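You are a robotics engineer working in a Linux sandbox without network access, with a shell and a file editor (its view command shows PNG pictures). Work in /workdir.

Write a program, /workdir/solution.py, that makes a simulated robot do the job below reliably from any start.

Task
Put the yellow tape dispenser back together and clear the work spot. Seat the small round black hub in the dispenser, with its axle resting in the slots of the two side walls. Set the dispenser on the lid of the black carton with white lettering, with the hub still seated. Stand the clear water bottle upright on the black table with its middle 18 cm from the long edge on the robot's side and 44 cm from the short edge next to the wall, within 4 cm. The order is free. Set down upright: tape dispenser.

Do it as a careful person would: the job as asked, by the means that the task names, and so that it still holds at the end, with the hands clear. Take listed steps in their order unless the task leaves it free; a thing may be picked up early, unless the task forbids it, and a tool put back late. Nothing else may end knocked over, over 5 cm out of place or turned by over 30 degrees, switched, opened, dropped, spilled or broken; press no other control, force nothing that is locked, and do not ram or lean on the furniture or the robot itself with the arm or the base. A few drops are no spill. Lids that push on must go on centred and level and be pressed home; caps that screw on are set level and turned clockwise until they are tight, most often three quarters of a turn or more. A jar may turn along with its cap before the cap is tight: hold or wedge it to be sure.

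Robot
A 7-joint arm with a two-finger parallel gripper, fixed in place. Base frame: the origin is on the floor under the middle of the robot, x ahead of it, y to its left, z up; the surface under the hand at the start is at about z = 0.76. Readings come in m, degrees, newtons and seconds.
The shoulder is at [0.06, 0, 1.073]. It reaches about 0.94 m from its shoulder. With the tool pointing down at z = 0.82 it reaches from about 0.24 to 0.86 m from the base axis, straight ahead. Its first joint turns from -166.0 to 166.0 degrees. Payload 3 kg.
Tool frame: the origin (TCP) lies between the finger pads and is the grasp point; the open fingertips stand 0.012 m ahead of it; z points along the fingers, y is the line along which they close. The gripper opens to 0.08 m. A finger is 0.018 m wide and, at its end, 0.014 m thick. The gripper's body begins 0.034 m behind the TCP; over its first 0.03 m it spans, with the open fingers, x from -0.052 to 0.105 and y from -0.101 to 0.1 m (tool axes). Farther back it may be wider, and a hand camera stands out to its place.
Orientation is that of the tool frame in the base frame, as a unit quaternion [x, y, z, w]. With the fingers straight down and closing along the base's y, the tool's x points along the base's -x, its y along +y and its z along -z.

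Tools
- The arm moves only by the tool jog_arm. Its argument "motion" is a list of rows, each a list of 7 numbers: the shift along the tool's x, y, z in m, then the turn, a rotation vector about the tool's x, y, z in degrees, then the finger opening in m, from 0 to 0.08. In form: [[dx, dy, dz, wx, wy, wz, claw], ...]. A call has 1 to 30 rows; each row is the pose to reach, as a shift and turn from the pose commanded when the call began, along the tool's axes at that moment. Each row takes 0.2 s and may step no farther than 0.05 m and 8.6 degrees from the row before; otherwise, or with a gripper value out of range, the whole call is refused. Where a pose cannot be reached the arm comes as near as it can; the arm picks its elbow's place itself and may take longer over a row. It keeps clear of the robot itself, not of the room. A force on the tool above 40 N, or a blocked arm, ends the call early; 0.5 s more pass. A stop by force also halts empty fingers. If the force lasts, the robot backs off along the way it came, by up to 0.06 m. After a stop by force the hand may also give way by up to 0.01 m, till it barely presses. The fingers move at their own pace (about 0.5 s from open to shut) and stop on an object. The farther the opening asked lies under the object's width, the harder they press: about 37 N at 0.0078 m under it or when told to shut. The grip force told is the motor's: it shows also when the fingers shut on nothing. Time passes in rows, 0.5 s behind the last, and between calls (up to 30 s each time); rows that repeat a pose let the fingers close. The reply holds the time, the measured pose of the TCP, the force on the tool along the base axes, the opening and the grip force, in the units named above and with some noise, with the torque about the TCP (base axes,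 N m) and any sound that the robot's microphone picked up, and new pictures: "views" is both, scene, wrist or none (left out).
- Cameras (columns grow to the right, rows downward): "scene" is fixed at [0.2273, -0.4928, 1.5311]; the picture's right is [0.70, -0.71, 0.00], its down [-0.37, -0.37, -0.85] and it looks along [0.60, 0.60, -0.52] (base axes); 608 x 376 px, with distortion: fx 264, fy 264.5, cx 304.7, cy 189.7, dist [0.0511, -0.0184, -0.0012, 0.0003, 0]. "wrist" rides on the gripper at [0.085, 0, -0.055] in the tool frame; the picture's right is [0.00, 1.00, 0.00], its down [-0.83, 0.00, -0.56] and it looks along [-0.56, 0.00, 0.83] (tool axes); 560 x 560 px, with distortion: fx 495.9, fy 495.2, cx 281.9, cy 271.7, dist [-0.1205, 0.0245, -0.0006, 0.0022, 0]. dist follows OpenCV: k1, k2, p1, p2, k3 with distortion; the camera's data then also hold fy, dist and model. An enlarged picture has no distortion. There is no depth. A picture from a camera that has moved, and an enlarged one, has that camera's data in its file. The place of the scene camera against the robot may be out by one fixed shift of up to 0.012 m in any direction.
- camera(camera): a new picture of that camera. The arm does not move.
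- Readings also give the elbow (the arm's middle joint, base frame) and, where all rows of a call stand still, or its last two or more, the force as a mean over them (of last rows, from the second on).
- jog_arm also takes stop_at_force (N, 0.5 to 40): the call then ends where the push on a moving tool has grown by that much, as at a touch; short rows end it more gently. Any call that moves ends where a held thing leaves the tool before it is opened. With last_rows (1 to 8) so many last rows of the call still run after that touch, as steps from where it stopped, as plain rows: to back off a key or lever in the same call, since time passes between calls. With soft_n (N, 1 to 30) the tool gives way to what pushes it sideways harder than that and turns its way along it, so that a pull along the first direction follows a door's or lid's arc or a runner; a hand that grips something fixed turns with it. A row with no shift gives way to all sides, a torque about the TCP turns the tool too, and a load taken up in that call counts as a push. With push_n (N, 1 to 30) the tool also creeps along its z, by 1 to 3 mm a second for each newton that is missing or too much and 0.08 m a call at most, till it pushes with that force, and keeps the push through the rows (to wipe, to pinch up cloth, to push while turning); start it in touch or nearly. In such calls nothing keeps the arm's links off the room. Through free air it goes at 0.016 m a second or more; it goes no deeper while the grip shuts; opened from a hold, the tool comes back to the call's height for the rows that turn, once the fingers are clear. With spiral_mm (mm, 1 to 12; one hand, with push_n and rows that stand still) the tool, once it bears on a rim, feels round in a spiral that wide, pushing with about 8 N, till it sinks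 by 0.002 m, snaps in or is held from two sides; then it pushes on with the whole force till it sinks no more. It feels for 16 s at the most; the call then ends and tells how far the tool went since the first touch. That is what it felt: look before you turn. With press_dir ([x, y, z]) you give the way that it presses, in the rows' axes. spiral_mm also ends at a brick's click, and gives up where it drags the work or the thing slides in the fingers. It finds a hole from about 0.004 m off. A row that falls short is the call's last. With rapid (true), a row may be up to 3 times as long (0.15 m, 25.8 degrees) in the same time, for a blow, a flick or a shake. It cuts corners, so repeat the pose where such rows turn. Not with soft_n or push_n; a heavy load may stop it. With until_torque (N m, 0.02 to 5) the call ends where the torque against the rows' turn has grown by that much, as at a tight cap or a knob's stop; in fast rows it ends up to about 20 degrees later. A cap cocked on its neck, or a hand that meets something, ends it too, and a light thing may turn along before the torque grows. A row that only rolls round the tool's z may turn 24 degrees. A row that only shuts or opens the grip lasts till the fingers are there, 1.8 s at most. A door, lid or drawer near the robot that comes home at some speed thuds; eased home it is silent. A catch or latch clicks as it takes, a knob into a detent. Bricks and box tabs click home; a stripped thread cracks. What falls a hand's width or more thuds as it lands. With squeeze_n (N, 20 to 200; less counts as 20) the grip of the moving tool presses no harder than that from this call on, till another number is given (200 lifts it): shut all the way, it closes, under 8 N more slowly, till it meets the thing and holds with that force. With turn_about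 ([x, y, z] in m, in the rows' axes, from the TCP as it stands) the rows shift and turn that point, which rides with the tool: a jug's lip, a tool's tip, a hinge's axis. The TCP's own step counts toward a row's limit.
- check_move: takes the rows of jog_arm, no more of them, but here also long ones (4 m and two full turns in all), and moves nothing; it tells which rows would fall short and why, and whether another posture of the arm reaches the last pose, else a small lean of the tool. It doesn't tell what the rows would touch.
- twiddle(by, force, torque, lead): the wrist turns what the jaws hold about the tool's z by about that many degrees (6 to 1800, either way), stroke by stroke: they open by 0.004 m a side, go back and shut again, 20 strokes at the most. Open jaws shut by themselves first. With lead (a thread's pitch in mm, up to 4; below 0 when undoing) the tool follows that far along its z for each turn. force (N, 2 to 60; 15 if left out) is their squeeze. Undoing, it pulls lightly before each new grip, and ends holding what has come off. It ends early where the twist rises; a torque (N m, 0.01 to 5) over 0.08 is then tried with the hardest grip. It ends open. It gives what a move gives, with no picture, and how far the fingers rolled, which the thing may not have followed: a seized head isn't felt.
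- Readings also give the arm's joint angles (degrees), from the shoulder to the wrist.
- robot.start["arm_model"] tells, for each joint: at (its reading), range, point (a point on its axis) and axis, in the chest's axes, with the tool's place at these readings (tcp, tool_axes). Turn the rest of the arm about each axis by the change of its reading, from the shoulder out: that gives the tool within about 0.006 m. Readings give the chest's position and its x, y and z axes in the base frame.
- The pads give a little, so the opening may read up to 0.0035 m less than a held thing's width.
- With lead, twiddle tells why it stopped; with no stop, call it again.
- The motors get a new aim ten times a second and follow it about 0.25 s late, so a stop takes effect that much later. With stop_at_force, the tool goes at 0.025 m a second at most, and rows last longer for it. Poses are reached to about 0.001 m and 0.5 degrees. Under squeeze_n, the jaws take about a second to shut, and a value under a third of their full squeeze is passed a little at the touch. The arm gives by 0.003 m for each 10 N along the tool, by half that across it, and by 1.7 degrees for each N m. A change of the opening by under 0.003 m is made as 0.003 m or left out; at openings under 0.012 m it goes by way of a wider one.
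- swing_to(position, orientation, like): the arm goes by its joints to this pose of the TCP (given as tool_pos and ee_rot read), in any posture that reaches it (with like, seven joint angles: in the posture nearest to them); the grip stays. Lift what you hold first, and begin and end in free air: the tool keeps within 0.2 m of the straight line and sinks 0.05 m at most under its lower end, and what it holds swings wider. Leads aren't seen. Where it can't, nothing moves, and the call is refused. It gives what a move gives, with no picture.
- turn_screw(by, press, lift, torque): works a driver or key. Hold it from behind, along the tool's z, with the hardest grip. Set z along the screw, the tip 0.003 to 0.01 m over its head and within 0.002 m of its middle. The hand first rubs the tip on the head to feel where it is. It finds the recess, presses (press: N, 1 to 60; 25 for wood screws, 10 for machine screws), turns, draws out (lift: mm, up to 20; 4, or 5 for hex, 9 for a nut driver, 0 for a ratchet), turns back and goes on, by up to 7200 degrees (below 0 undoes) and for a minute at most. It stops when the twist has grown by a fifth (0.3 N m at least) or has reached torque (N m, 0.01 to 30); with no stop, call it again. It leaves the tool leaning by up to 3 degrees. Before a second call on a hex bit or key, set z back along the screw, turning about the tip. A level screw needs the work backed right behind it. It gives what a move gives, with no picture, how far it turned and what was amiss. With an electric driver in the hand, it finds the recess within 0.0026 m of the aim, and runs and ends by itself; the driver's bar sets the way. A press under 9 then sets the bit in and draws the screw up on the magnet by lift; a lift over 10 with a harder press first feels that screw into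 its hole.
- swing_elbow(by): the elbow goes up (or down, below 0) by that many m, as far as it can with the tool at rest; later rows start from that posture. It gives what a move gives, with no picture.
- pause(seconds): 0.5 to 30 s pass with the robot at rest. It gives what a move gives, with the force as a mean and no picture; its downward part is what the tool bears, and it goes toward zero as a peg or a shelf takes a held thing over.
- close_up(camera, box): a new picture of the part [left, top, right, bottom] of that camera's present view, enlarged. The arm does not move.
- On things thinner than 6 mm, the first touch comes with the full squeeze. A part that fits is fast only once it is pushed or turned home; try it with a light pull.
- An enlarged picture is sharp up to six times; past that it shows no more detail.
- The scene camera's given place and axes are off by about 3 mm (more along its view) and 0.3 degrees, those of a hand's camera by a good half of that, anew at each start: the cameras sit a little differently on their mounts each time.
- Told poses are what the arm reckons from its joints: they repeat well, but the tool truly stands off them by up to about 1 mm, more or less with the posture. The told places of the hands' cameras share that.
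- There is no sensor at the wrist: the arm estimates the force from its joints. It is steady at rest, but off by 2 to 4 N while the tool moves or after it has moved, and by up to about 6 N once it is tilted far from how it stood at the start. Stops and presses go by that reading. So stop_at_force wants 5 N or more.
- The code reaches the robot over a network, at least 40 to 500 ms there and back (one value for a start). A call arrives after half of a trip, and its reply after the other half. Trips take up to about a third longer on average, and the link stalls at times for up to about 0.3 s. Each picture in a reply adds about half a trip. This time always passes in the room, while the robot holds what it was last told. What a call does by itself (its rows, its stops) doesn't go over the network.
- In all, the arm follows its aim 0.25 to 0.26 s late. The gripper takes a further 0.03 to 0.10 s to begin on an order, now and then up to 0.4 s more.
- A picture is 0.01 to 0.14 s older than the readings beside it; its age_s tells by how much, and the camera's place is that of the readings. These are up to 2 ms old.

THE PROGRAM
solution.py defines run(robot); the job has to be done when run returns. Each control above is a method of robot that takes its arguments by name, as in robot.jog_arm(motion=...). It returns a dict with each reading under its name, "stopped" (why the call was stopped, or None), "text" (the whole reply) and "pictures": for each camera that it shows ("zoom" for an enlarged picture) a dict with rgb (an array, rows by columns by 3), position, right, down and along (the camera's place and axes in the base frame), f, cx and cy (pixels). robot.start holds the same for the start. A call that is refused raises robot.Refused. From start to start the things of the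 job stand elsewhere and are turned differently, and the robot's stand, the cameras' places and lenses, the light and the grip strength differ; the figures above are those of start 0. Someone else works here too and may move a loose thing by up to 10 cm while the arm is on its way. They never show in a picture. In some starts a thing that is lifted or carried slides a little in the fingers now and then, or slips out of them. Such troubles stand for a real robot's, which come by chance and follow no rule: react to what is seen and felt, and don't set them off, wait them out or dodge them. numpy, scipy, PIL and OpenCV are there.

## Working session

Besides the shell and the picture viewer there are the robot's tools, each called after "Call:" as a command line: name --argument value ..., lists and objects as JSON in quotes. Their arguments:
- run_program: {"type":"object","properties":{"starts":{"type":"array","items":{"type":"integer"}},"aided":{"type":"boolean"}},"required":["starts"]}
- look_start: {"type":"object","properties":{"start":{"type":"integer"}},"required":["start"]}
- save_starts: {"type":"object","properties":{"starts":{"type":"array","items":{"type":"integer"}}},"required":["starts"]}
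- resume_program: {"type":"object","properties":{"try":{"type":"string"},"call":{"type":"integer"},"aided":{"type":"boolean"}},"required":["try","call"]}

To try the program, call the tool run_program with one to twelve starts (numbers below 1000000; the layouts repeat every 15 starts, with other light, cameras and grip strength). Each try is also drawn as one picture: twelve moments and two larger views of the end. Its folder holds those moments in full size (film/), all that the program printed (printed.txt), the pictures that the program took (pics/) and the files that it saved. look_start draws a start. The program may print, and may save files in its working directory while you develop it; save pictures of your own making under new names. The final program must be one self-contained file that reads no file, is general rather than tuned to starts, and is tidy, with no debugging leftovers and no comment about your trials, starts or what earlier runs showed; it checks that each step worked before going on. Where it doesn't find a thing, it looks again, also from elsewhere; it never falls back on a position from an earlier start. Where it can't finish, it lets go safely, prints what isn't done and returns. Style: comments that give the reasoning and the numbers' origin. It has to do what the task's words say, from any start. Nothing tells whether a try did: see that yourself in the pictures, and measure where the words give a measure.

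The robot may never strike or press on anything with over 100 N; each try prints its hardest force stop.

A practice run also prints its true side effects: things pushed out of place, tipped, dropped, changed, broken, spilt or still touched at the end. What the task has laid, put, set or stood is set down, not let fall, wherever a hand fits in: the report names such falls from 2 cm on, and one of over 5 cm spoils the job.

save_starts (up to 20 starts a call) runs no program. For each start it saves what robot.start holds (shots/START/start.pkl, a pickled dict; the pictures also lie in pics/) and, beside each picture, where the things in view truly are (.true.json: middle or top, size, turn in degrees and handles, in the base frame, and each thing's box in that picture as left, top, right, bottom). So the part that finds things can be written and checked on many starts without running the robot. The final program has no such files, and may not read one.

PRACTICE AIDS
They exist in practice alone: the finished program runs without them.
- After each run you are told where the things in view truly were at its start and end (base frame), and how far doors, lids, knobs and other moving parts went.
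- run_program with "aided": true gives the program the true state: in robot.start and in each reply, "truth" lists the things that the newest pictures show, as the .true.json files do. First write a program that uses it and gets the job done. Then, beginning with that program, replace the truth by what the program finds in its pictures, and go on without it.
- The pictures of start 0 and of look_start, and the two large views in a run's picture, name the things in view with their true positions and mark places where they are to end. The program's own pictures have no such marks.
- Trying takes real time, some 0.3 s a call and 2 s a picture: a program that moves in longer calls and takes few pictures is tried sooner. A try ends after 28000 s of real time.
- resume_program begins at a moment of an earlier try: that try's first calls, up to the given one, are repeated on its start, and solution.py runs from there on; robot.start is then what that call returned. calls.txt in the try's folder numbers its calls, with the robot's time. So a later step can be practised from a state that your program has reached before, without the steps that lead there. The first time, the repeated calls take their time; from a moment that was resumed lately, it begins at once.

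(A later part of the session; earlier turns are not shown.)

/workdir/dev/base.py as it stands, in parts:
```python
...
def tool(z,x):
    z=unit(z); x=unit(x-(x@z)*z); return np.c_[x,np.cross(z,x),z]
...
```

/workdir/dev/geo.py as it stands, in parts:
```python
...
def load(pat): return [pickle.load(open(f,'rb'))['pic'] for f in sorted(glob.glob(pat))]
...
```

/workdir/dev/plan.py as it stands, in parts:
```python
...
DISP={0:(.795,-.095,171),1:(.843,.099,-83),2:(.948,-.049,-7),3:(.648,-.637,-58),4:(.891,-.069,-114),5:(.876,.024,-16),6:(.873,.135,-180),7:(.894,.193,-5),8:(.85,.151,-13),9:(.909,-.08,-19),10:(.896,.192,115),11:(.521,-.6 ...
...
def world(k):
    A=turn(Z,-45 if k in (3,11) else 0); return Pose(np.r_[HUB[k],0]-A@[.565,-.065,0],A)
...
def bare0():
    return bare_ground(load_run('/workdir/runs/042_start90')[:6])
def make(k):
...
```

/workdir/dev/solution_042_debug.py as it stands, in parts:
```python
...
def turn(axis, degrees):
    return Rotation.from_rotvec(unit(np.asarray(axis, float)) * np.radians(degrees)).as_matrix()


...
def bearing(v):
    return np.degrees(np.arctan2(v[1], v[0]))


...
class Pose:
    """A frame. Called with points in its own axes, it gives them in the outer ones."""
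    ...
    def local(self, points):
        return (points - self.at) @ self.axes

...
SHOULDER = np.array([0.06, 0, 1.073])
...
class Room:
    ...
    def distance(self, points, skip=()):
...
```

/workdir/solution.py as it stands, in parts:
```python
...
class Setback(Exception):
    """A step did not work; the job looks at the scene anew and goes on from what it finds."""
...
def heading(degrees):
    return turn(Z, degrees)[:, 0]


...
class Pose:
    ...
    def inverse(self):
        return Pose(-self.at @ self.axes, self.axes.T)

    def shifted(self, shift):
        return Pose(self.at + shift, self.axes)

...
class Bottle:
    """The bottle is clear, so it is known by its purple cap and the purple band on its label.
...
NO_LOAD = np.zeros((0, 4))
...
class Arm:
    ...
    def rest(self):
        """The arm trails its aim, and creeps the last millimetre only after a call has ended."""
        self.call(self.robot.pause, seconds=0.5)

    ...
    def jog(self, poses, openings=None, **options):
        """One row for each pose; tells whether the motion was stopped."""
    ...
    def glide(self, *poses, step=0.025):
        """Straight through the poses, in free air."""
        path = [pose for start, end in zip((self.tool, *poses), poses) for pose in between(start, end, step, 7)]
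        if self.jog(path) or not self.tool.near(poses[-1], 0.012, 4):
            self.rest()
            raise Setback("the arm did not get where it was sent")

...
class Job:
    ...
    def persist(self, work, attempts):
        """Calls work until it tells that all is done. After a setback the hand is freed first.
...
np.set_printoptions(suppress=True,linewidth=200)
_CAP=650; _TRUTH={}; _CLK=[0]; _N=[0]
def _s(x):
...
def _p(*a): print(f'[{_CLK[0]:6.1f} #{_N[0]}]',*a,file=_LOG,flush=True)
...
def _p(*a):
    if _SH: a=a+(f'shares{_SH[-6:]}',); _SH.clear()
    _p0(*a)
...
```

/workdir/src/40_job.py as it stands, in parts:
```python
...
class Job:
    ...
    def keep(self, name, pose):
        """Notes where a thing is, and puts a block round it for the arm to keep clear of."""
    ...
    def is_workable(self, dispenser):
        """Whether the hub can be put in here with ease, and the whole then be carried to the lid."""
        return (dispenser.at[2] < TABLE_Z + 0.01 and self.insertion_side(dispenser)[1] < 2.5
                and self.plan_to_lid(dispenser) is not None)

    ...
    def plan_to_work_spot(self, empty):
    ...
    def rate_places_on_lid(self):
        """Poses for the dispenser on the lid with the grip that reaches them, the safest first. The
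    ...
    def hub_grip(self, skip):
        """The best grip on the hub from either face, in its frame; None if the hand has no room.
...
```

Call:
run_program --starts '[105,106,107,108,109,110,111,112,113,114,115,118]'

```text
start 105: the program ran to its end; ended at 226 s after 139 calls; force stops 0; side effects: none; picture: runs/043_start105/film.png
truly, at the start (base frame, m): tape hub middle [0.565, -0.065, 0.781], turned 120.0 degrees; dispenser hub seat top [0.79, -0.128, 0.796], turned 171.0 degrees; tape dispenser middle [0.795, -0.095, 0.811], turned 171.0 degrees; carton top top [0.719, 0.548, 1.034], turned 90.0 degrees; water bottle middle [0.722, 0.361, 0.878], turned 38.0 degrees; black work table top [0.61, -0.187, 0.76], turned 90.0 degrees
truly, at the end (base frame, m): tape hub middle [0.741, 0.492, 1.107], turned 0.0 degrees; dispenser hub seat top [0.742, 0.491, 1.07], turned -90.0 degrees; tape dispenser middle [0.708, 0.491, 1.085], turned -90.0 degrees; water bottle middle [0.402, 0.199, 0.878], turned 53.0 degrees; black work table top [0.61, -0.187, 0.76], turned 90.0 degrees; bottle cap middle [0.402, 0.199, 0.991], turned 53.0 degrees; bucket lid middle [0.406, 0.453, 1.038], turned 90.0 degrees
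truly, parts that move: carton lid turns from 0 (shut) to 115 (open) degrees: -0 at the start, -0 to -0 on the way, -0 at the end

start 106: the program ran to its end; ended at 360 s after 188 calls; force stops 0; side effects: none; picture: runs/043_start106/film.png
truly, at the start (base frame, m): tape hub middle [0.565, -0.115, 0.781], turned 120.0 degrees; dispenser hub seat top [0.876, 0.103, 0.796], turned -83.0 degrees; tape dispenser middle [0.843, 0.099, 0.811], turned -83.0 degrees; carton top top [0.719, 0.498, 1.034], turned 90.0 degrees; water bottle middle [0.722, 0.311, 0.878], turned 38.0 degrees; black work table top [0.61, -0.237, 0.76], turned 90.0 degrees; bucket lid middle [0.406, 0.403, 1.038], turned 90.0 degrees
truly, at the end (base frame, m): tape hub middle [0.732, 0.521, 1.107], turned 45.0 degrees; tape dispenser middle [0.709, 0.497, 1.085], turned -45.0 degrees; water bottle middle [0.401, 0.152, 0.878], turned 38.0 degrees; black work table top [0.61, -0.237, 0.76], turned 90.0 degrees; bottle cap middle [0.401, 0.152, 0.991], turned 38.0 degrees; bucket lid middle [0.406, 0.403, 1.038], turned 90.0 degrees
truly, parts that move: carton lid turns from 0 (shut) to 115 (open) degrees: -0 at the start, -0 to -0 on the way, -0 at the end

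start 107: the program ran to its end; ended at 372 s after 195 calls; force stops 0; side effects: none; picture: runs/043_start107/film.png
truly, at the start (base frame, m): tape hub middle [0.565, -0.165, 0.781], turned 120.0 degrees; dispenser hub seat top [0.952, -0.016, 0.796], turned -7.0 degrees; tape dispenser middle [0.948, -0.049, 0.811], turned -7.0 degrees; carton top top [0.719, 0.448, 1.034], turned 90.0 degrees; water bottle middle [0.722, 0.261, 0.878], turned 38.0 degrees; black work table top [0.61, -0.287, 0.76], turned 90.0 degrees; bucket lid middle [0.406, 0.353, 1.038], turned 90.0 degrees; bottle cap middle [0.722, 0.261, 0.991], turned 38.0 degrees; red bucket middle [0.406, 0.353, 0.888], turned 90.0 degrees
truly, at the end (base frame, m): tape hub middle [0.754, 0.448, 1.107], turned 0.0 degrees; dispenser hub seat top [0.753, 0.447, 1.07], turned -90.0 degrees; tape dispenser middle [0.72, 0.447, 1.085], turned -90.0 degrees; carton top top [0.719, 0.448, 1.034], turned 90.0 degrees; water bottle middle [0.402, 0.103, 0.878], turned 53.0 degrees; black work table top [0.61, -0.287, 0.76], turned 90.0 degrees; bottle cap middle [0.402, 0.103, 0.991], turned 53.0 degrees; bucket lid middle [0.406, 0.353, 1.038], turned 90.0 degrees
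truly, parts that move: carton lid turns from 0 (shut) to 115 (open) degrees: -0 at the start, -0 to -0 on the way, -0 at the end

start 108: the program ran to its end; ended at 347 s after 201 calls; force stops 0; side effects: none; picture: runs/043_start108/film.png
truly, at the start (base frame, m): tape hub middle [0.354, -0.445, 0.781], turned 75.0 degrees; dispenser hub seat top [0.676, -0.62, 0.796], turned -58.0 degrees; tape dispenser middle [0.648, -0.637, 0.811], turned -58.0 degrees; carton top top [0.896, -0.121, 1.034], turned 45.0 degrees; water bottle middle [0.765, -0.255, 0.878], turned -7.0 degrees; black work table top [0.299, -0.564, 0.76], turned 45.0 degrees; bucket lid middle [0.607, 0.033, 1.038], turned 45.0 degrees
truly, at the end (base frame, m): tape hub middle [0.922, -0.114, 1.107], turned 0.0 degrees; tape dispenser middle [0.888, -0.115, 1.085], turned -90.0 degrees; water bottle middle [0.428, -0.142, 0.878], turned -7.0 degrees; black work table top [0.299, -0.564, 0.76], turned 45.0 degrees; bottle cap middle [0.428, -0.142, 0.991], turned -7.0 degrees; bucket lid middle [0.607, 0.033, 1.038], turned 45.0 degrees
truly, parts that move: carton lid turns from 0 (shut) to 115 (open) degrees: -0 at the start, -0 to -0 on the way, -0 at the end

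start 109: the program ran to its end; ended at 293 s after 189 calls; force stops 0; side effects: none; picture: runs/043_start109/film.png
truly, at the start (base frame, m): tape hub middle [0.615, -0.065, 0.781], turned 120.0 degrees; dispenser hub seat top [0.921, -0.083, 0.796], turned -114.0 degrees; tape dispenser middle [0.891, -0.069, 0.811], turned -114.0 degrees; carton top top [0.769, 0.548, 1.034], turned 90.0 degrees; water bottle middle [0.772, 0.361, 0.878], turned 38.0 degrees; black work table top [0.66, -0.187, 0.76], turned 90.0 degrees
truly, at the end (base frame, m): tape hub middle [0.791, 0.491, 1.107], turned -1.0 degrees; dispenser hub seat top [0.792, 0.491, 1.07], turned -91.0 degrees; tape dispenser middle [0.759, 0.491, 1.085], turned -91.0 degrees; water bottle middle [0.451, 0.204, 0.878], turned 38.0 degrees; black work table top [0.66, -0.187, 0.76], turned 90.0 degrees; bottle cap middle [0.451, 0.204, 0.991], turned 38.0 degrees; bucket lid middle [0.456, 0.453, 1.038], turned 90.0 degrees
truly, parts that move: carton lid turns from 0 (shut) to 115 (open) degrees: -0 at the start, -0 to -0 on the way, -0 at the end

start 110: the program ran to its end; ended at 264 s after 162 calls; force stops 0; side effects: none; picture: runs/043_start110/film.png
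truly, at the start (base frame, m): tape hub middle [0.565, -0.015, 0.781], turned 120.0 degrees; dispenser hub seat top [0.885, 0.056, 0.796], turned -16.0 degrees; tape dispenser middle [0.876, 0.024, 0.811], turned -16.0 degrees; carton top top [0.719, 0.598, 1.034], turned 90.0 degrees; water bottle middle [0.722, 0.411, 0.878], turned 38.0 degrees; black work table top [0.61, -0.137, 0.76], turned 90.0 degrees; bucket lid middle [0.406, 0.503, 1.038], turned 90.0 degrees; red bucket middle [0.406, 0.503, 0.888], turned 90.0 degrees
truly, at the end (base frame, m): tape hub middle [0.741, 0.54, 1.107], turned 180.0 degrees; dispenser hub seat top [0.742, 0.541, 1.07], turned -90.0 degrees; tape dispenser middle [0.709, 0.541, 1.085], turned -90.0 degrees; water bottle middle [0.402, 0.255, 0.878], turned 38.0 degrees; black work table top [0.61, -0.137, 0.76], turned 90.0 degrees; bottle cap middle [0.402, 0.255, 0.991], turned 38.0 degrees; bucket lid middle [0.406, 0.503, 1.038], turned 90.0 degrees
truly, parts that move: carton lid turns from 0 (shut) to 115 (open) degrees: -0 at the start, -0 to -0 on the way, -0 at the end

start 111: the program ran to its end; ended at 315 s after 188 calls; force stops 0; side effects: none; picture: runs/043_start111/film.png
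truly, at the start (base frame, m): tape hub middle [0.565, -0.165, 0.781], turned 120.0 degrees; dispenser hub seat top [0.873, 0.102, 0.796], turned -180.0 degrees; tape dispenser middle [0.873, 0.135, 0.811], turned -180.0 degrees; carton top top [0.719, 0.448, 1.034], turned 90.0 degrees; water bottle middle [0.722, 0.261, 0.878], turned 38.0 degrees; black work table top [0.61, -0.287, 0.76], turned 90.0 degrees; bucket lid middle [0.406, 0.353, 1.038], turned 90.0 degrees; bottle cap middle [0.722, 0.261, 0.991], turned 38.0 degrees; carton lid middle [0.719, 0.446, 1.033], turned to -0.0 degrees (shut 0.0, open 115.0); berry filling pail lid middle [0.603, 0.452, 0.936], turned 82.0 degrees; red bucket middle [0.406, 0.353, 0.888], turned 90.0 degrees; decorating set carton middle [0.719, 0.448, 0.985], turned 90.0 degrees
truly, at the end (base frame, m): tape hub middle [0.753, 0.447, 1.107], turned 0.0 degrees; dispenser hub seat top [0.753, 0.446, 1.07], turned -90.0 degrees; tape dispenser middle [0.719, 0.446, 1.085], turned -90.0 degrees; carton top top [0.719, 0.448, 1.034], turned 90.0 degrees; water bottle middle [0.399, 0.102, 0.878], turned 68.0 degrees; black work table top [0.61, -0.287, 0.76], turned 90.0 degrees; bottle cap middle [0.399, 0.102, 0.991], turned 68.0 degrees; bucket lid middle [0.406, 0.353, 1.038], turned 90.0 degrees
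truly, parts that move: carton lid turns from 0 (shut) to 115 (open) degrees: -0 at the start, -0 to -0 on the way, -0 at the end

start 112: the program ran to its end; ended at 366 s after 200 calls; force stops 0; side effects: none; picture: runs/043_start112/film.png
truly, at the start (base frame, m): tape hub middle [0.615, -0.015, 0.781], turned 120.0 degrees; dispenser hub seat top [0.897, 0.226, 0.796], turned -5.0 degrees; tape dispenser middle [0.894, 0.193, 0.811], turned -5.0 degrees; carton top top [0.769, 0.598, 1.034], turned 90.0 degrees; water bottle middle [0.772, 0.411, 0.878], turned 38.0 degrees; black work table top [0.66, -0.137, 0.76], turned 90.0 degrees
truly, at the end (base frame, m): tape hub middle [0.769, 0.539, 1.107], turned -1.0 degrees; dispenser hub seat top [0.77, 0.54, 1.07], turned -90.0 degrees; tape dispenser middle [0.737, 0.541, 1.085], turned -90.0 degrees; water bottle middle [0.447, 0.252, 0.878], turned 38.0 degrees; black work table top [0.66, -0.137, 0.76], turned 90.0 degrees; bottle cap middle [0.447, 0.252, 0.991], turned 38.0 degrees; bucket lid middle [0.456, 0.503, 1.038], turned 90.0 degrees
truly, parts that move: carton lid turns from 0 (shut) to 115 (open) degrees: -0 at the start, -0 to -0 on the way, -0 at the end

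start 113: the program ran to its end; ended at 307 s after 197 calls; force stops 0; side effects: none; picture: runs/043_start113/film.png
truly, at the start (base frame, m): tape hub middle [0.565, -0.115, 0.781], turned 120.0 degrees; dispenser hub seat top [0.857, 0.183, 0.796], turned -13.0 degrees; tape dispenser middle [0.85, 0.151, 0.811], turned -13.0 degrees; carton top top [0.719, 0.498, 1.034], turned 90.0 degrees; water bottle middle [0.722, 0.311, 0.878], turned 38.0 degrees; black work table top [0.61, -0.237, 0.76], turned 90.0 degrees; bucket lid middle [0.406, 0.403, 1.038], turned 90.0 degrees
truly, at the end (base frame, m): tape hub middle [0.733, 0.522, 1.107], turned 45.0 degrees; tape dispenser middle [0.71, 0.497, 1.085], turned -45.0 degrees; water bottle middle [0.402, 0.154, 0.878], turned 68.0 degrees; black work table top [0.61, -0.237, 0.76], turned 90.0 degrees; bottle cap middle [0.402, 0.154, 0.991], turned 68.0 degrees; bucket lid middle [0.406, 0.403, 1.038], turned 90.0 degrees
truly, parts that move: carton lid turns from 0 (shut) to 115 (open) degrees: -0 at the start, -0 to -0 on the way, -0 at the end

start 114: the program ran to its end; ended at 357 s after 191 calls; force stops 0; side effects: none; picture: runs/043_start114/film.png
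truly, at the start (base frame, m): tape hub middle [0.565, -0.165, 0.781], turned 120.0 degrees; tape dispenser middle [0.909, -0.08, 0.811], turned -19.0 degrees; carton top top [0.719, 0.448, 1.034], turned 90.0 degrees; water bottle middle [0.722, 0.261, 0.878], turned 38.0 degrees; black work table top [0.61, -0.287, 0.76], turned 90.0 degrees
truly, at the end (base frame, m): tape hub middle [0.751, 0.447, 1.107], turned 1.0 degrees; dispenser hub seat top [0.752, 0.447, 1.07], turned -90.0 degrees; tape dispenser middle [0.718, 0.447, 1.085], turned -90.0 degrees; carton top top [0.719, 0.448, 1.034], turned 90.0 degrees; water bottle middle [0.4, 0.105, 0.878], turned 52.0 degrees; black work table top [0.61, -0.287, 0.76], turned 90.0 degrees; bottle cap middle [0.4, 0.105, 0.991], turned 52.0 degrees; bucket lid middle [0.406, 0.353, 1.038], turned 90.0 degrees
truly, parts that move: carton lid turns from 0 (shut) to 115 (open) degrees: -0 at the start, -0 to -0 on the way, -0 at the end

start 115: the program ran to its end; ended at 400 s after 220 calls; force stops 0; side effects: none; picture: runs/043_start115/film.png
truly, at the start (base frame, m): tape hub middle [0.565, -0.115, 0.781], turned 120.0 degrees; dispenser hub seat top [0.866, 0.178, 0.796], turned 116.0 degrees; tape dispenser middle [0.896, 0.192, 0.811], turned 116.0 degrees; carton top top [0.719, 0.498, 1.034], turned 90.0 degrees; water bottle middle [0.722, 0.311, 0.878], turned 38.0 degrees; black work table top [0.61, -0.237, 0.76], turned 90.0 degrees
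truly, at the end (base frame, m): tape hub middle [0.733, 0.522, 1.107], turned 46.0 degrees; tape dispenser middle [0.708, 0.498, 1.085], turned -45.0 degrees; water bottle middle [0.397, 0.147, 0.878], turned 52.0 degrees; black work table top [0.61, -0.237, 0.76], turned 90.0 degrees; bottle cap middle [0.397, 0.147, 0.991], turned 52.0 degrees; bucket lid middle [0.406, 0.403, 1.038], turned 90.0 degrees
truly, parts that move: carton lid turns from 0 (shut) to 115 (open) degrees: -0 at the start, -0 to -0 on the way, -0 at the end
Setback: what was held has slipped out of the fingers

start 118: the program ran to its end; ended at 342 s after 201 calls; force stops 0; side effects: none; picture: runs/043_start118/film.png
truly, at the start (base frame, m): tape hub middle [0.565, -0.015, 0.781], turned 120.0 degrees; dispenser hub seat top [0.847, 0.136, 0.796], turned -172.0 degrees; tape dispenser middle [0.843, 0.169, 0.811], turned -172.0 degrees; carton top top [0.719, 0.598, 1.034], turned 90.0 degrees; water bottle middle [0.722, 0.411, 0.878], turned 38.0 degrees; black work table top [0.61, -0.137, 0.76], turned 90.0 degrees
truly, at the end (base frame, m): tape hub middle [0.743, 0.54, 1.107], turned 0.0 degrees; dispenser hub seat top [0.744, 0.54, 1.07], turned -90.0 degrees; tape dispenser middle [0.71, 0.54, 1.085], turned -90.0 degrees; water bottle middle [0.401, 0.253, 0.878], turned 38.0 degrees; bottle cap middle [0.401, 0.253, 0.991], turned 38.0 degrees; bucket lid middle [0.406, 0.503, 1.038], turned 90.0 degrees
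truly, parts that move: carton lid turns from 0 (shut) to 115 (open) degrees: -0 at the start, -0 to -0 on the way, -0 at the end
```

```bash
cd /workdir; grep -n -B5 -A10 SETBACK runs/043_start115/log.txt | cut -c1-190; echo; grep -h "find_hub_in_dispenser" runs/043_*/log.txt | cut -c1-150; echo; grep -H -E "sunk|sound" runs/043_*/log.txt | cut -c1-160; python3 - <<'E'
import numpy as np
R={105:((.565,-.065),(.402,.199)),106:((.565,-.115),(.401,.152)),107:((.565,-.165),(.402,.103)),108:((.354,-.445),(.428,-.142)),109:((.615,-.065),(.451,.204)),110:((.565,-.015),(.402,.255)),111:((.565,-.165),(.399,.102)),112:((.615,-.015),(.447,.252)),113:((.565,-.115),(.402,.154)),114:((.565,-.165),(.4,.105)),115:((.565,-.115),(.397,.147)),118:((.565,-.015),(.401,.253))}
for k,(h,b) in R.items():
    a=np.radians(-45 if k%15 in(3,11) else 0); A=np.array([[np.cos(a),-np.sin(a)],[np.sin(a),np.cos(a)]])
    print(k,round(1e3*np.linalg.norm(np.array(h)+A@[-.16,.2605]-b),1),'mm',end='; ')
E
```

```text
53-[ 301.3 #164]   refit Bottle [720.  314.6 992.5] az0.1 zt0.0@-82 shares[1.0]
54-[ 314.9 #173]   feel False  | q[   7   38   14   81   30   63 -100] gap 0.0779 F[ 1.8  0.8 -0.3] z 0.9907
55-[ 314.9 #173]   approach [720.  314.6 992.5] az0.1 zt0.0@-82  
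56-[ 320.5 #175]   clasp None  | q[   7   38   14   81   30   63 -100] gap 0.0311 F[ 2.   0.7 -0.2] z 0.9906
57-[ 322.2 #176]    stopped: stopped in row 3: the held thing left the tool; the commanded pose is now the measured one [0.2, -0.6, -0.6] 0.017
58:[ 322.2 #176] !! SETBACK what was held has slipped out of the fingers
59-[ 322.2 #176] > recover
60-[ 327.5 #179]   recover None  
61-[ 331.3 #181]   find_bottle [719.8 310.2 991.9] az0.0 zt0.0@15   shares[0.9, 0.12, 0.0, 0.35]
62-[ 331.3 #181] > move_bottle
63-[ 338.9 #185]   refit Bottle [719.2 313.7 991.9] az0.0 zt0.0@-72 shares[1.0]
64-[ 341.3 #187]   refit Bottle [719.3 314.6 992.4] az0.1 zt0.0@-78 shares[1.0]
65-[ 351.2 #193]   feel False  | q[   8   37   14   82   31   63 -101] gap 0.08 F[0.  0.5 0. ] z 0.9907
66-[ 351.2 #193]   approach [719.3 314.6 992.4] az0.1 zt0.0@-78  
67-[ 356.6 #195]   clasp None  | q[   8   37   14   82   31   63 -101] gap 0.0311 F[0.  0.4 0.1] z 0.9907
68-[ 371.3 #204]    stopped: stopped in row 12: the force on the tool changed by as much as was asked; the commanded pose now lies on the r [-0.3, -0.7, 1.3] 0.0311

[ 112.0 #68]   find_hub_in_dispenser [-33.5  -0.   74.8] az89.6 zt90.7@89   shares[0.34, 0.27, 0.98, 0.3, 0.29, 0.39]
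[ 172.2 #104]   find_hub_in_dispenser [-32.   -0.2  75.4] az90.1 zt90.2@90   shares[0.32, 0.24, 0.83, 0.48, 0.29, 0.23]
[ 213.4 #110]   find_hub_in_dispenser [-33.3   0.   73.8] az-90.2 zt89.8@90   shares[0.33, 0.45, 1.0, 0.39, 0.39, 0.55]
[ 295.8 #153]   find_hub_in_dispenser [-33.2  -0.4  73.9] az-89.7 zt89.8@91   shares[0.3, 0.32, 0.57, 0.4, 0.43, 0.29]
[ 231.7 #120]   find_hub_in_dispenser [-34.6  -0.2  74. ] az-90.3 zt89.6@90   shares[0.44, 0.26, 0.98, 0.56, 0.56, 0.29]
[ 311.5 #163]   find_hub_in_dispenser [-34.2  -0.   74.8] az89.9 zt90.1@90   shares[0.29, 0.26, 0.88, 0.52, 0.41, 0.34]
[ 216.3 #124]   find_hub_in_dispenser [-34.   -0.1  73.8] az90.2 zt90.5@90   shares[0.48, 0.41, 0.96, 0.63, 0.68, 0.33]
[ 292.6 #167]   find_hub_in_dispenser [-33.1  -0.2  74.5] az-90.4 zt89.8@90   shares[0.34, 0.31, 0.9, 0.42, 0.39, 0.31]
[ 176.8 #116]   find_hub_in_dispenser [-33.2  -0.4  74. ] az89.8 zt90.1@90   shares[0.43, 0.35, 0.98, 0.55, 0.55, 0.34]
[ 242.4 #155]   find_hub_in_dispenser [-32.9  -0.5  74.3] az-89.7 zt89.7@90   shares[0.29, 0.22, 0.8, 0.42, 0.43, 0.25]
[ 134.2 #80]   find_hub_in_dispenser [-33.4   0.4  74.1] az-89.9 zt89.8@90   shares[0.45, 0.43, 0.96, 0.34, 0.42, 0.56]
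[ 208.1 #127]   find_hub_in_dispenser [-33.1  -0.1  73.9] az-90.2 zt89.9@90   shares[0.33, 0.42, 0.91, 0.48, 0.47, 0.32]
[ 196.4 #114]   find_hub_in_dispenser [-34.6   0.2  74.9] az89.7 zt90.4@89   shares[0.45, 0.33, 1.0, 0.53, 0.53, 0.45]
[ 263.4 #154]   find_hub_in_dispenser [-33.7  -0.1  75.3] az90.1 zt90.3@90   shares[0.33, 0.46, 0.87, 0.53, 0.37, 0.38]
[ 226.0 #123]   find_hub_in_dispenser [-33.6  -0.1  75. ] az90.1 zt90.6@90   shares[0.37, 0.28, 0.98, 0.52, 0.5, 0.31]
[ 306.1 #166]   find_hub_in_dispenser [-33.2   0.1  73.8] az90.0 zt90.5@90   shares[0.35, 0.27, 0.87, 0.5, 0.38, 0.25]
[ 190.5 #121]   find_hub_in_dispenser [-33.3  -0.2  74.1] az-90.1 zt89.6@90   shares[0.36, 0.37, 0.98, 0.59, 0.54, 0.39]
[ 259.3 #164]   find_hub_in_dispenser [-33.4  -0.2  74.4] az-89.8 zt89.7@91   shares[0.42, 0.26, 0.87, 0.44, 0.53, 0.3]
[ 221.4 #118]   find_hub_in_dispenser [-33.3  -0.4  74.1] az90.0 zt90.3@90   shares[0.43, 0.32, 0.98, 0.6, 0.55, 0.32]
[ 300.7 #161]   find_hub_in_dispenser [-33.2  -0.5  74.1] az-89.8 zt89.8@90   shares[0.24, 0.24, 0.85, 0.43, 0.49, 0.33]
[ 209.9 #114]   find_hub_in_dispenser [-33.7   0.   73.6] az90.3 zt90.4@91   shares[0.44, 0.29, 0.98, 0.63, 0.61, 0.3]
[ 287.1 #156]   find_hub_in_dispenser [-34.5  -0.2  73.5] az-89.5 zt89.9@91   shares[0.31, 0.25, 0.61, 0.47, 0.39, 0.3]
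[ 393.0 #216]   find_hub_in_dispenser [-34.6  -0.1  73.5] az-89.5 zt89.7@91   shares[0.35, 0.35, 0.66, 0.44, 0.4, 0.3]
[ 211.0 #123]   find_hub_in_dispenser [-33.2   0.   74.9] az89.8 zt90.6@90   shares[0.42, 0.25, 0.94, 0.52, 0.5, 0.28]
[ 285.1 #166]   find_hub_in_dispenser [-33.2  -0.2  74. ] az90.1 zt90.2@90   shares[0.33, 0.23, 0.84, 0.38, 0.33, 0.3]

runs/043_start115/log.txt:[ 110.2 #60]    sunk 2.5 z [ 0.705 -0.19   0.873]
105 4.6 mm; 106 7.6 mm; 107 8.1 mm; 108 6.4 mm; 109 9.4 mm; 110 10.0 mm; 111 8.8 mm; 112 10.3 mm; 113 9.0 mm; 114 10.7 mm; 115 8.1 mm; 118 8.5 mm; 
```

View /workdir/runs/043_start115/film.png

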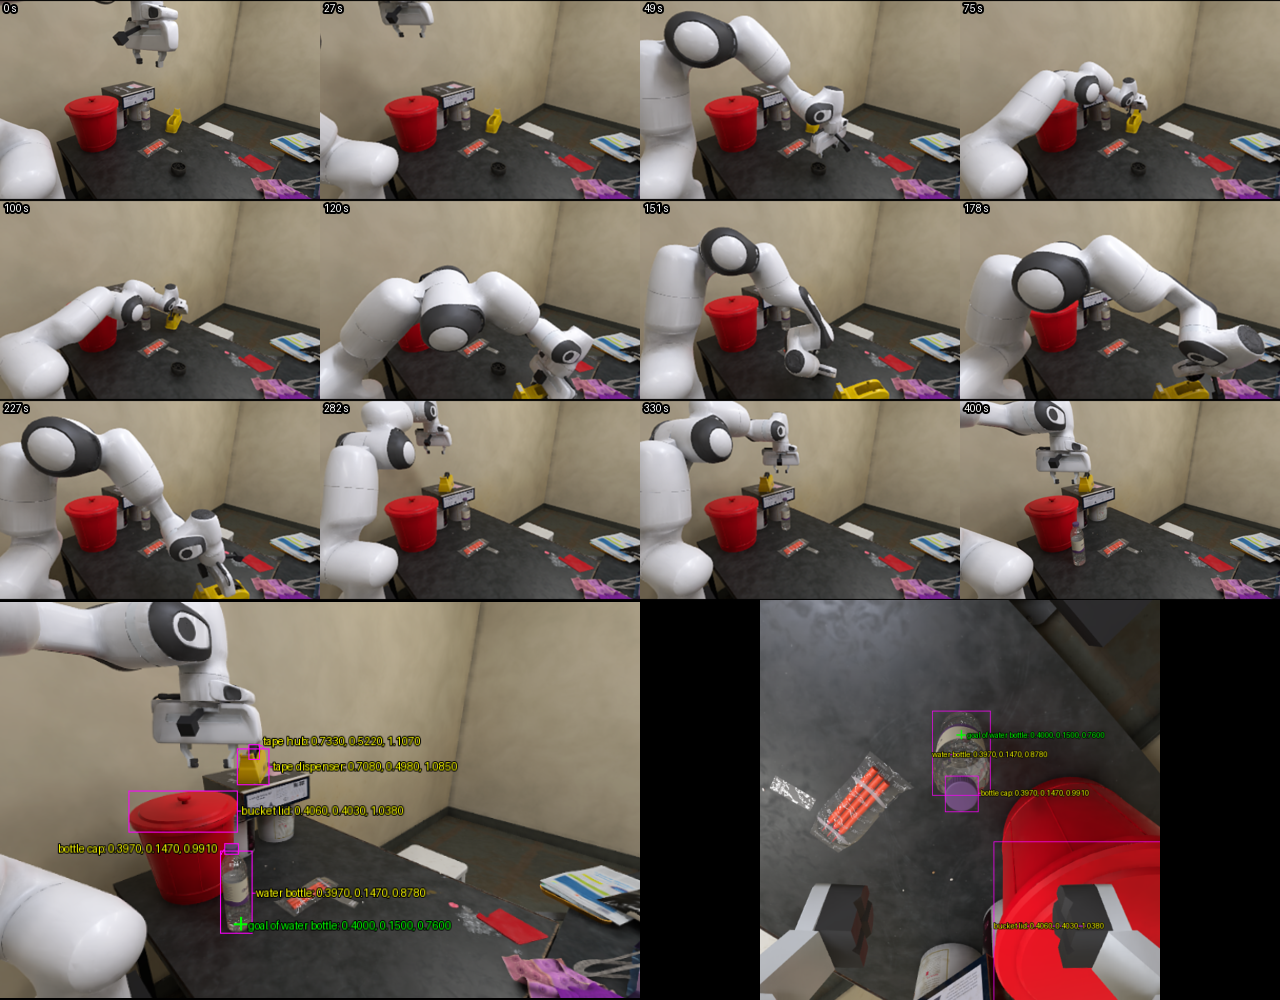

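```bash
cd /workdir/dev; cat t9.py; echo ----; cat t6.py; python3 - <<'E'
import pickle,glob
for f in sorted(glob.glob('/workdir/shots/*/start.pkl'))[:20]:
    d=pickle.load(open(f,'rb')); print(f.split('/')[-2],d['chest position'],d['tool_pos'])
E
```

```text
from plan import *
np.set_printoptions(suppress=True,linewidth=200)
rng=np.random.default_rng(0)
for k in range(15):
    t=time.time(); j=make(k); j.lid=j.lid.twisted(np.r_[rng.normal(0,0.002,3),0,0,rng.normal(0,0.005)]); j.room.put('carton',j.lid,half=Lid.HALF); j.places_on_lid=j.rate_places_on_lid()
    d0=j.dispenser
    if not j.is_workable(d0): d0=j.plan_to_work_spot(True)[-1]
    ok=ok2=0; hub=j.hub
    for n in range(12):
        d=j.keep('dispenser',d0.twisted(np.r_[rng.normal(0,0.002,2),0,0,0,rng.normal(0,0.015)])); j.keep('hub',hub)
        ok+=bool(j.hub_grip(['hub']) and j.is_workable(d)); j.room.blocks.pop('hub'); ok2+=j.plan_to_lid(d) is not None
    print(k,show(d0),ok,ok2,round(j.insertion_side(d0)[1],2),round(time.time()-t),flush=True)
----
from plan import *
from multiprocessing import Pool
def one(k):
    t=time.time(); j=make(k); j.places_on_lid=j.rate_places_on_lid(); o=f'L{k} rate {time.time()-t:.1f}s '
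    f=lambda p:f'{(p.at[:2]*1e3).round()} {bearing(p.x):.0f}'
    ok=j.is_workable(j.dispenser); o+=f'inplace {ok} '
    if not ok:
        try:
            grip,side,tip,path,goal=j.plan_to_work_spot(True); o+=f'| side {side} tip {tip} lean {np.degrees(np.arcsin(-grip.z[0])):.0f} roll {np.degrees(np.arcsin(grip.z[1])):.0f} h {(path[-1]@grip.inverse()).at[2]:.3f} n{len(path)} spot {f(goal)} r{np.linalg.norm((goal.at-SHOULDER)[:2]):.2f} '; j.keep('dispenser',goal)
        except Setback as e: return o+str(e)
    o+=f'ins {j.insertion_side(j.dispenser)[1]:.1f} '
    j.room.blocks.pop('hub'); grip,path,goal=j.plan_to_lid(j.dispenser); l=j.lid.inverse()@goal
    o+=f'| lid {f(l)} tip {angle(goal.z,Z):.0f} lean {np.degrees(np.arcsin(-grip.z[0])):.0f} margin {margin_on(j.lid,goal)*1e3:.0f} n{len(path)} q0 {j.room.reach(j.dispenser@grip,["dispenser"])[0].round()} q1 {j.room.reach(path[-1],["dispenser"])[0].round()} {time.time()-t:.0f}s'
    return o
if __name__=='__main__':
    np.set_printoptions(suppress=True); bare0()
    with Pool(4) as p:
        for o in p.imap(one,[int(a) for a in sys.argv[1:]] or range(15)): print(o,flush=True)
0 [-0.0, 0.0002, 1.0727] [0.466, -0.1665, 1.3309]
1 [0.0001, -0.0002, 1.0728] [0.3434, 0.3875, 1.3084]
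10 [0.0001, -0.0002, 1.073] [0.4178, 0.1026, 1.3486]
11 [0.0, -0.0001, 1.073] [0.5251, -0.1604, 1.3069]
12 [-0.0, -0.0002, 1.073] [0.4438, 0.0345, 1.3422]
13 [0.0001, -0.0002, 1.073] [0.4752, 0.0614, 1.2979]
14 [-0.0001, 0.0, 1.073] [0.2674, 0.4121, 1.2789]
2 [-0.0, 0.0001, 1.073] [0.4512, 0.2258, 1.2514]
3 [-0.0001, 0.0001, 1.0731] [0.2172, -0.3139, 1.2955]
4 [0.0, 0.0001, 1.0729] [0.3973, 0.1302, 1.2681]
5 [0.0001, -0.0, 1.0729] [0.4017, 0.2594, 1.3148]
6 [0.0002, -0.0001, 1.0729] [0.3232, 0.4217, 1.334]
7 [0.0, -0.0, 1.0729] [0.5374, -0.0141, 1.2725]
8 [0.0001, -0.0003, 1.073] [0.3984, -0.0266, 1.3166]
9 [0.0, 0.0002, 1.073] [0.3303, 0.3454, 1.2889]
```

```bash
cd /workdir/dev; export OMP_NUM_THREADS=1; cat > t15.py <<'E'
from plan import *
from multiprocessing import Pool
# layouts outside the fifteen: any stand of those seen, any dispenser place of those seen +-5 cm, any turn
def one(n):
    rng=np.random.default_rng(n); k=int(rng.integers(15)); k2=int(rng.integers(15))
    j=make(k); W=world(k); at=W(world(k2).local(np.r_[DISP[k2][:2],0.76]))+np.r_[rng.uniform(-.04,.04,2),0]
    d=j.keep('dispenser',Pose(at,turn(Z,rng.uniform(0,360)))); r=np.linalg.norm((at-SHOULDER)[:2])
    if j.room.distance(d(np.outer([-.1,0,.1],X))+0.02*Z,['dispenser','table']).min()<0.05: return None
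    t=time.process_time(); j.places_on_lid=j.rate_places_on_lid(); rel=(bearing(d.x)-bearing(at-SHOULDER)+180)%360-180
    o=f'{n} L{k} {at[:2].round(3)} r{r:.3f} rel{rel:.0f} '
    if j.hub_grip(['hub']) and j.is_workable(d): return o+'inplace'
    try: grip,side,tip,path,goal=j.plan_to_work_spot(True)
    except Setback as e: return o+f'FAIL {time.process_time()-t:.0f}s'
    return o+f'side{side} tip{tip} {time.process_time()-t:.0f}s'
if __name__=='__main__':
    bare0()
    with Pool(4) as p:
        for o in p.imap(one,range(90)):
            if o: print(o,flush=True)
E
timeout 560 python3 t15.py > /tmp/t15.txt; sort -k5 -t' ' /tmp/t15.txt | awk '{print}' | sed 's/.* \(r0\.[0-9]*\)/\1/' | sort | column -c 200
```

```text
bash: column: command not found
```

```bash
sed 's/^\([0-9]* L[0-9]*\) .* \(r0\.[0-9]*.*\)/\2 (\1)/' /tmp/t15.txt | sort | paste - - -; grep -c FAIL /tmp/t15.txt; wc -l /tmp/t15.txt; python3 - <<'E'
import numpy as np
DISP={0:(.795,-.095,171),1:(.843,.099,-83),2:(.948,-.049,-7),3:(.648,-.637,-58),4:(.891,-.069,-114),5:(.876,.024,-16),6:(.873,.135,-180),7:(.894,.193,-5),8:(.85,.151,-13),9:(.909,-.08,-19),10:(.896,.192,115),11:(.521,-.618,57),12:(.898,-.059,-123),13:(.843,.169,-172),14:(.877,.022,176)}
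print([round(float(np.hypot(x-.06,y)),3) for x,y,a in DISP.values()])
E
```

```text
r0.659 rel-141 inplace (80 L13)	r0.696 rel-102 inplace (42 L1)	r0.705 rel128 inplace (77 L0)
r0.726 rel47 side0 tip0 2s (47 L1)	r0.737 rel99 inplace (29 L14)	r0.748 rel-176 side0 tip0 1s (85 L10)
r0.749 rel43 inplace (72 L14)	r0.753 rel164 inplace (31 L8)	r0.755 rel36 side0 tip0 1s (21 L4)
r0.756 rel5 side0 tip0 1s (79 L1)	r0.764 rel98 inplace (65 L2)	r0.766 rel-82 side0 tip0 2s (9 L6)
r0.769 rel-18 side0 tip0 1s (44 L10)	r0.771 rel12 side0 tip0 1s (60 L2)	r0.773 rel-117 inplace (34 L0)
r0.774 rel-177 side0 tip0 1s (24 L5)	r0.779 rel-168 side0 tip0 1s (20 L13)	r0.781 rel-94 side0 tip0 2s (38 L3)
r0.783 rel128 inplace (6 L6)	r0.784 rel42 side0 tip0 1s (50 L11)	r0.785 rel-122 inplace (74 L2)
r0.785 rel6 side0 tip0 1s (11 L2)	r0.790 rel-40 side0 tip0 1s (14 L2)	r0.793 rel117 side0 tip0 1s (16 L8)
r0.802 rel80 side0 tip0 1s (51 L5)	r0.804 rel99 inplace (39 L14)	r0.810 rel-145 inplace (66 L14)
r0.813 rel-147 side0 tip0 3s (46 L7)	r0.814 rel-16 side0 tip0 1s (35 L1)	r0.816 rel168 side0 tip0 1s (87 L9)
r0.817 rel93 side1 tip0 1s (13 L13)	r0.818 rel85 side1 tip0 1s (55 L14)	r0.819 rel32 side0 tip0 1s (4 L10)
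r0.820 rel-111 side0 tip0 1s (26 L12)	r0.820 rel110 inplace (5 L10)	r0.824 rel-133 inplace (49 L0)
r0.825 rel-108 side0 tip0 1s (75 L9)	r0.825 rel-112 side0 tip0 1s (69 L0)	r0.826 rel165 side0 tip0 1s (83 L11)
r0.827 rel-105 side0 tip0 1s (48 L1)	r0.827 rel129 inplace (86 L14)	r0.828 rel-14 side0 tip0 1s (73 L12)
r0.830 rel-162 side0 tip0 1s (3 L12)	r0.830 rel21 side0 tip0 1s (28 L9)	r0.831 rel-67 side0 tip0 1s (8 L10)
r0.832 rel-94 side-1 tip5 1s (76 L8)	r0.833 rel177 side0 tip0 1s (63 L6)	r0.833 rel29 side0 tip0 1s (18 L13)
r0.834 rel-159 side0 tip0 1s (81 L0)	r0.836 rel30 side0 tip0 1s (53 L11)	r0.838 rel-87 side-1 tip5 1s (45 L13)
r0.842 rel-174 side0 tip0 1s (17 L11)	r0.845 rel-97 side-1 tip10 1s (61 L6)	r0.846 rel-142 side0 tip0 1s (30 L1)
r0.846 rel-3 side0 tip0 1s (70 L9)	r0.848 rel102 side1 tip10 1s (27 L0)	r0.851 rel-0 side0 tip0 1s (82 L10)
r0.852 rel103 side1 tip10 1s (10 L11)	r0.853 rel-52 side-1 tip5 1s (41 L9)	r0.854 rel-137 side0 tip0 1s (71 L14)
r0.856 rel-114 side-1 tip5 1s (37 L2)	r0.858 rel-2 side0 tip0 1s (52 L14)	r0.862 rel78 side1 tip15 2s (58 L7)
r0.863 rel-60 side-1 tip10 2s (43 L7)	r0.863 rel10 side0 tip0 1s (19 L8)	r0.867 rel-71 side-1 tip15 1s (78 L10)
r0.869 rel116 side1 tip10 2s (64 L7)	r0.871 rel107 side1 tip15 1s (62 L6)	r0.874 rel27 side1 tip0 1s (23 L0)
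r0.876 rel105 side1 tip20 1s (57 L0)	r0.876 rel141 side1 tip5 1s (67 L11)	r0.881 rel7 side-1 tip0 1s (40 L8)
r0.881 rel7 side1 tip0 1s (0 L12)	r0.883 rel-52 side-1 tip20 1s (84 L9)	r0.883 rel31 side1 tip0 1s (2 L12)
r0.885 rel-29 side-1 tip0 2s (1 L7)	r0.886 rel-148 side-1 tip20 2s (68 L7)	r0.886 rel75 side1 tip25 1s (7 L14)
r0.889 rel-7 side-1 tip0 1s (89 L12)	r0.890 rel137 side1 tip10 1s (36 L5)	r0.892 rel72 side1 tip25 1s (12 L9)
r0.897 rel-73 side-1 tip30 1s (22 L11)	r0.898 rel110 side1 tip25 1s (32 L13)	r0.901 rel-150 side-1 tip25 1s (54 L4)
r0.901 rel128 side1 tip20 2s (25 L7)	r0.905 rel-2 FAIL 11s (15 L13)	r0.911 rel171 FAIL 7s (59 L11)
r0.918 rel-117 side-1 tip30 2s (88 L7)		
2
88 /tmp/t15.txt
[0.741, 0.789, 0.889, 0.867, 0.834, 0.816, 0.824, 0.856, 0.804, 0.853, 0.858, 0.771, 0.84, 0.801, 0.817]
```

```bash
cd /workdir; cat dev/inject.py; cat dev/mk.sh; grep -n -E "move_bottle|find_bottle|bring_to_lid|calibrate" runs/043_start105/log.txt | cut -c1-120
```

```text
_DISP={0:(.795,-.095),1:(.843,.099),2:(.948,-.049),3:(.648,-.637),4:(.891,-.069),5:(.876,.024),6:(.873,.135),7:(.894,.193),8:(.85,.151),9:(.909,-.08),10:(.896,.192),11:(.521,-.618),12:(.898,-.059),13:(.843,.169),14:(.877,.022)}
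def _layout(robot):
    c=[t for t in robot.start['truth'] if t['name']=='tape dispenser'][0]['centre']
    h=[t for t in robot.start['truth'] if t['name']=='tape hub'][0]['centre']
    k=min(_DISP,key=lambda k:np.linalg.norm(np.subtract(_DISP[k],c[:2])))
    return k
def hub_trouble(job,tilt,drop,shift=(0,0,0)):
    take=job.take_hub; done=[]
    def take_hub(grip):
        take(grip)
        if done: return
        done.append(1); arm=job.arm; at=job.way_back[0].at+shift
        if tilt is None: arm.glide(arm.tool.shifted((drop-0.08)*Z))
        else:
            best=None
            for az in range(0,360,20):
                axle=heading(az); hub=Pose(np.r_[at[:2],TABLE_Z+0.0375+drop],turn(np.cross(axle,Z),tilt)@axes_from(axle,np.cross(axle,Z)))
                tool=hub@Pose(HUB_IN_HAND.at,axes_from(HUB_IN_HAND.z,Y)).inverse(); c=job.room.reach(tool)[1]
                if best is None or c<best[0]: best=c,tool
            arm.travel(best[1].shifted(0.08*Z)); arm.glide(best[1],step=0.01)
        arm.rest(); _p('INJECT hub',tilt,drop); arm.load,arm.load_width=NO_LOAD,None; arm.jog([arm.tool]*4,[0.08]*4); arm.rest()
        if drop<0.03: arm.glide(backed(arm.tool,0.07))
        raise Setback('injected')
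    job.take_hub=take_hub
def bottle_trouble(job,tilt,az,share):
    convey=job.convey; done=[]
    def c(path):
        if done or job.held[0]!='bottle': return convey(path)
        done.append(1); arm=job.arm; convey(path[:max(1,int(len(path)*share))])
        cap=arm.tool@job.held[1]; foot=Pose(cap(-Bottle.TO_FOOT*Z))
        tool=foot.shifted(-0.015*Z*(tilt>0))@Pose(np.zeros(3),turn(np.cross(Z,heading(az)),tilt))@foot.inverse()@arm.tool
        arm.glide(tool); arm.rest(); _p('INJECT bottle',tilt,az); arm.load,arm.load_width=NO_LOAD,None; arm.jog([arm.tool]*4,[0.08]*4); arm.rest(); arm.glide(backed(arm.tool,0.07))
        raise Setback('injected')
    job.convey=c
def run(robot):
    job=Job(robot); k=_layout(robot); _p('layout',k)
    H={0:(0,0.002),1:(-25,0.004),2:(25,0.004),4:(None,0.06),6:(None,0.14),7:(0,0.05),8:(-15,0.03),9:(0,0.002)}
    B={0:(25,-90,1),1:(25,0,1),2:(25,-135,0.5),4:(0,0,0.5),6:(25,180,0.6),7:(25,-60,0.4),8:(25,45,0.9),9:(25,-100,0.1)}
    hub_trouble(job,*H[k]); bottle_trouble(job,*B[k]); job.run()
#!/bin/bash
# dev/mk.sh < snippet : debug build plus an own run()
cd /workdir; cat src/*.py dev/debug.py - > solution.py; python3 -m py_compile solution.py
4:[  31.0 #21] > calibrate
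6:[  52.5 #32]   calibrate None   shares[0.95, 0.7, 0.93, 0.93, 0.93, 0.95]
26:[ 117.9 #71] > bring_to_lid
34:[ 163.7 #99]   bring_to_lid None  
37:[ 174.8 #106]   find_bottle [723.8 359.9 992.1] az-0.0 zt0.0@163   shares[0.88, 0.1, 0.0, 0.0]
38:[ 174.8 #106] > move_bottle
46:[ 220.2 #136]   move_bottle None  
47:[ 225.5 #139]   find_bottle [403.  198.8 992.1] az-0.0 zt0.0@122   shares[1.0, 0.02]
```

```bash
cd /workdir; cp solution.py dev/solution_043_debug.py; cat > dev/inject2.py <<'E'
_DISP={0:(.795,-.095),1:(.843,.099),2:(.948,-.049),3:(.648,-.637),4:(.891,-.069),5:(.876,.024),6:(.873,.135),7:(.894,.193),8:(.85,.151),9:(.909,-.08),10:(.896,.192),11:(.521,-.618),12:(.898,-.059),13:(.843,.169),14:(.877,.022)}
def _layout(robot):
    c=[t for t in robot.start['truth'] if t['name']=='tape dispenser'][0]['centre']
    return min(_DISP,key=lambda k:np.linalg.norm(np.subtract(_DISP[k],c[:2])))
def lay_bottle(job,tilt,az,share):
    convey=job.convey; done=[]
    def c(path):
        if done or job.held[0]!='bottle': return convey(path)
        done.append(1); arm=job.arm; convey(path[:max(1,int(len(path)*share))])
        cap=arm.tool@job.held[1]; foot=Pose(cap(-Bottle.TO_FOOT*Z)); t0=arm.tool
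        arm.glide(*[foot.shifted(-0.005*Z)@Pose(np.zeros(3),turn(np.cross(Z,heading(az)),t))@foot.inverse()@t0 for t in range(10,tilt+1,10)])
        arm.rest(); _p('INJECT bottle',tilt,az); arm.load,arm.load_width=NO_LOAD,None; arm.jog([arm.tool]*4,[0.08]*4); arm.rest(); arm.glide(arm.tool.shifted(0.1*Z))
        raise Setback('injected')
    job.convey=c
def run(robot):
    job=Job(robot); k=_layout(robot); _p('layout',k)
    B={0:(60,-60,1),4:(60,-90,0.5),12:(60,0,1),9:(60,-120,0.6)}
    lay_bottle(job,*B[k]); job.persist(job.prepare,3); _p('RESULT',job.persist(job.work_on_bottle,6))
E
dev/mk.sh < dev/inject2.py; sed -i 's/^_CAP=650/_CAP=330/' solution.py
```

```text
(no output)
```

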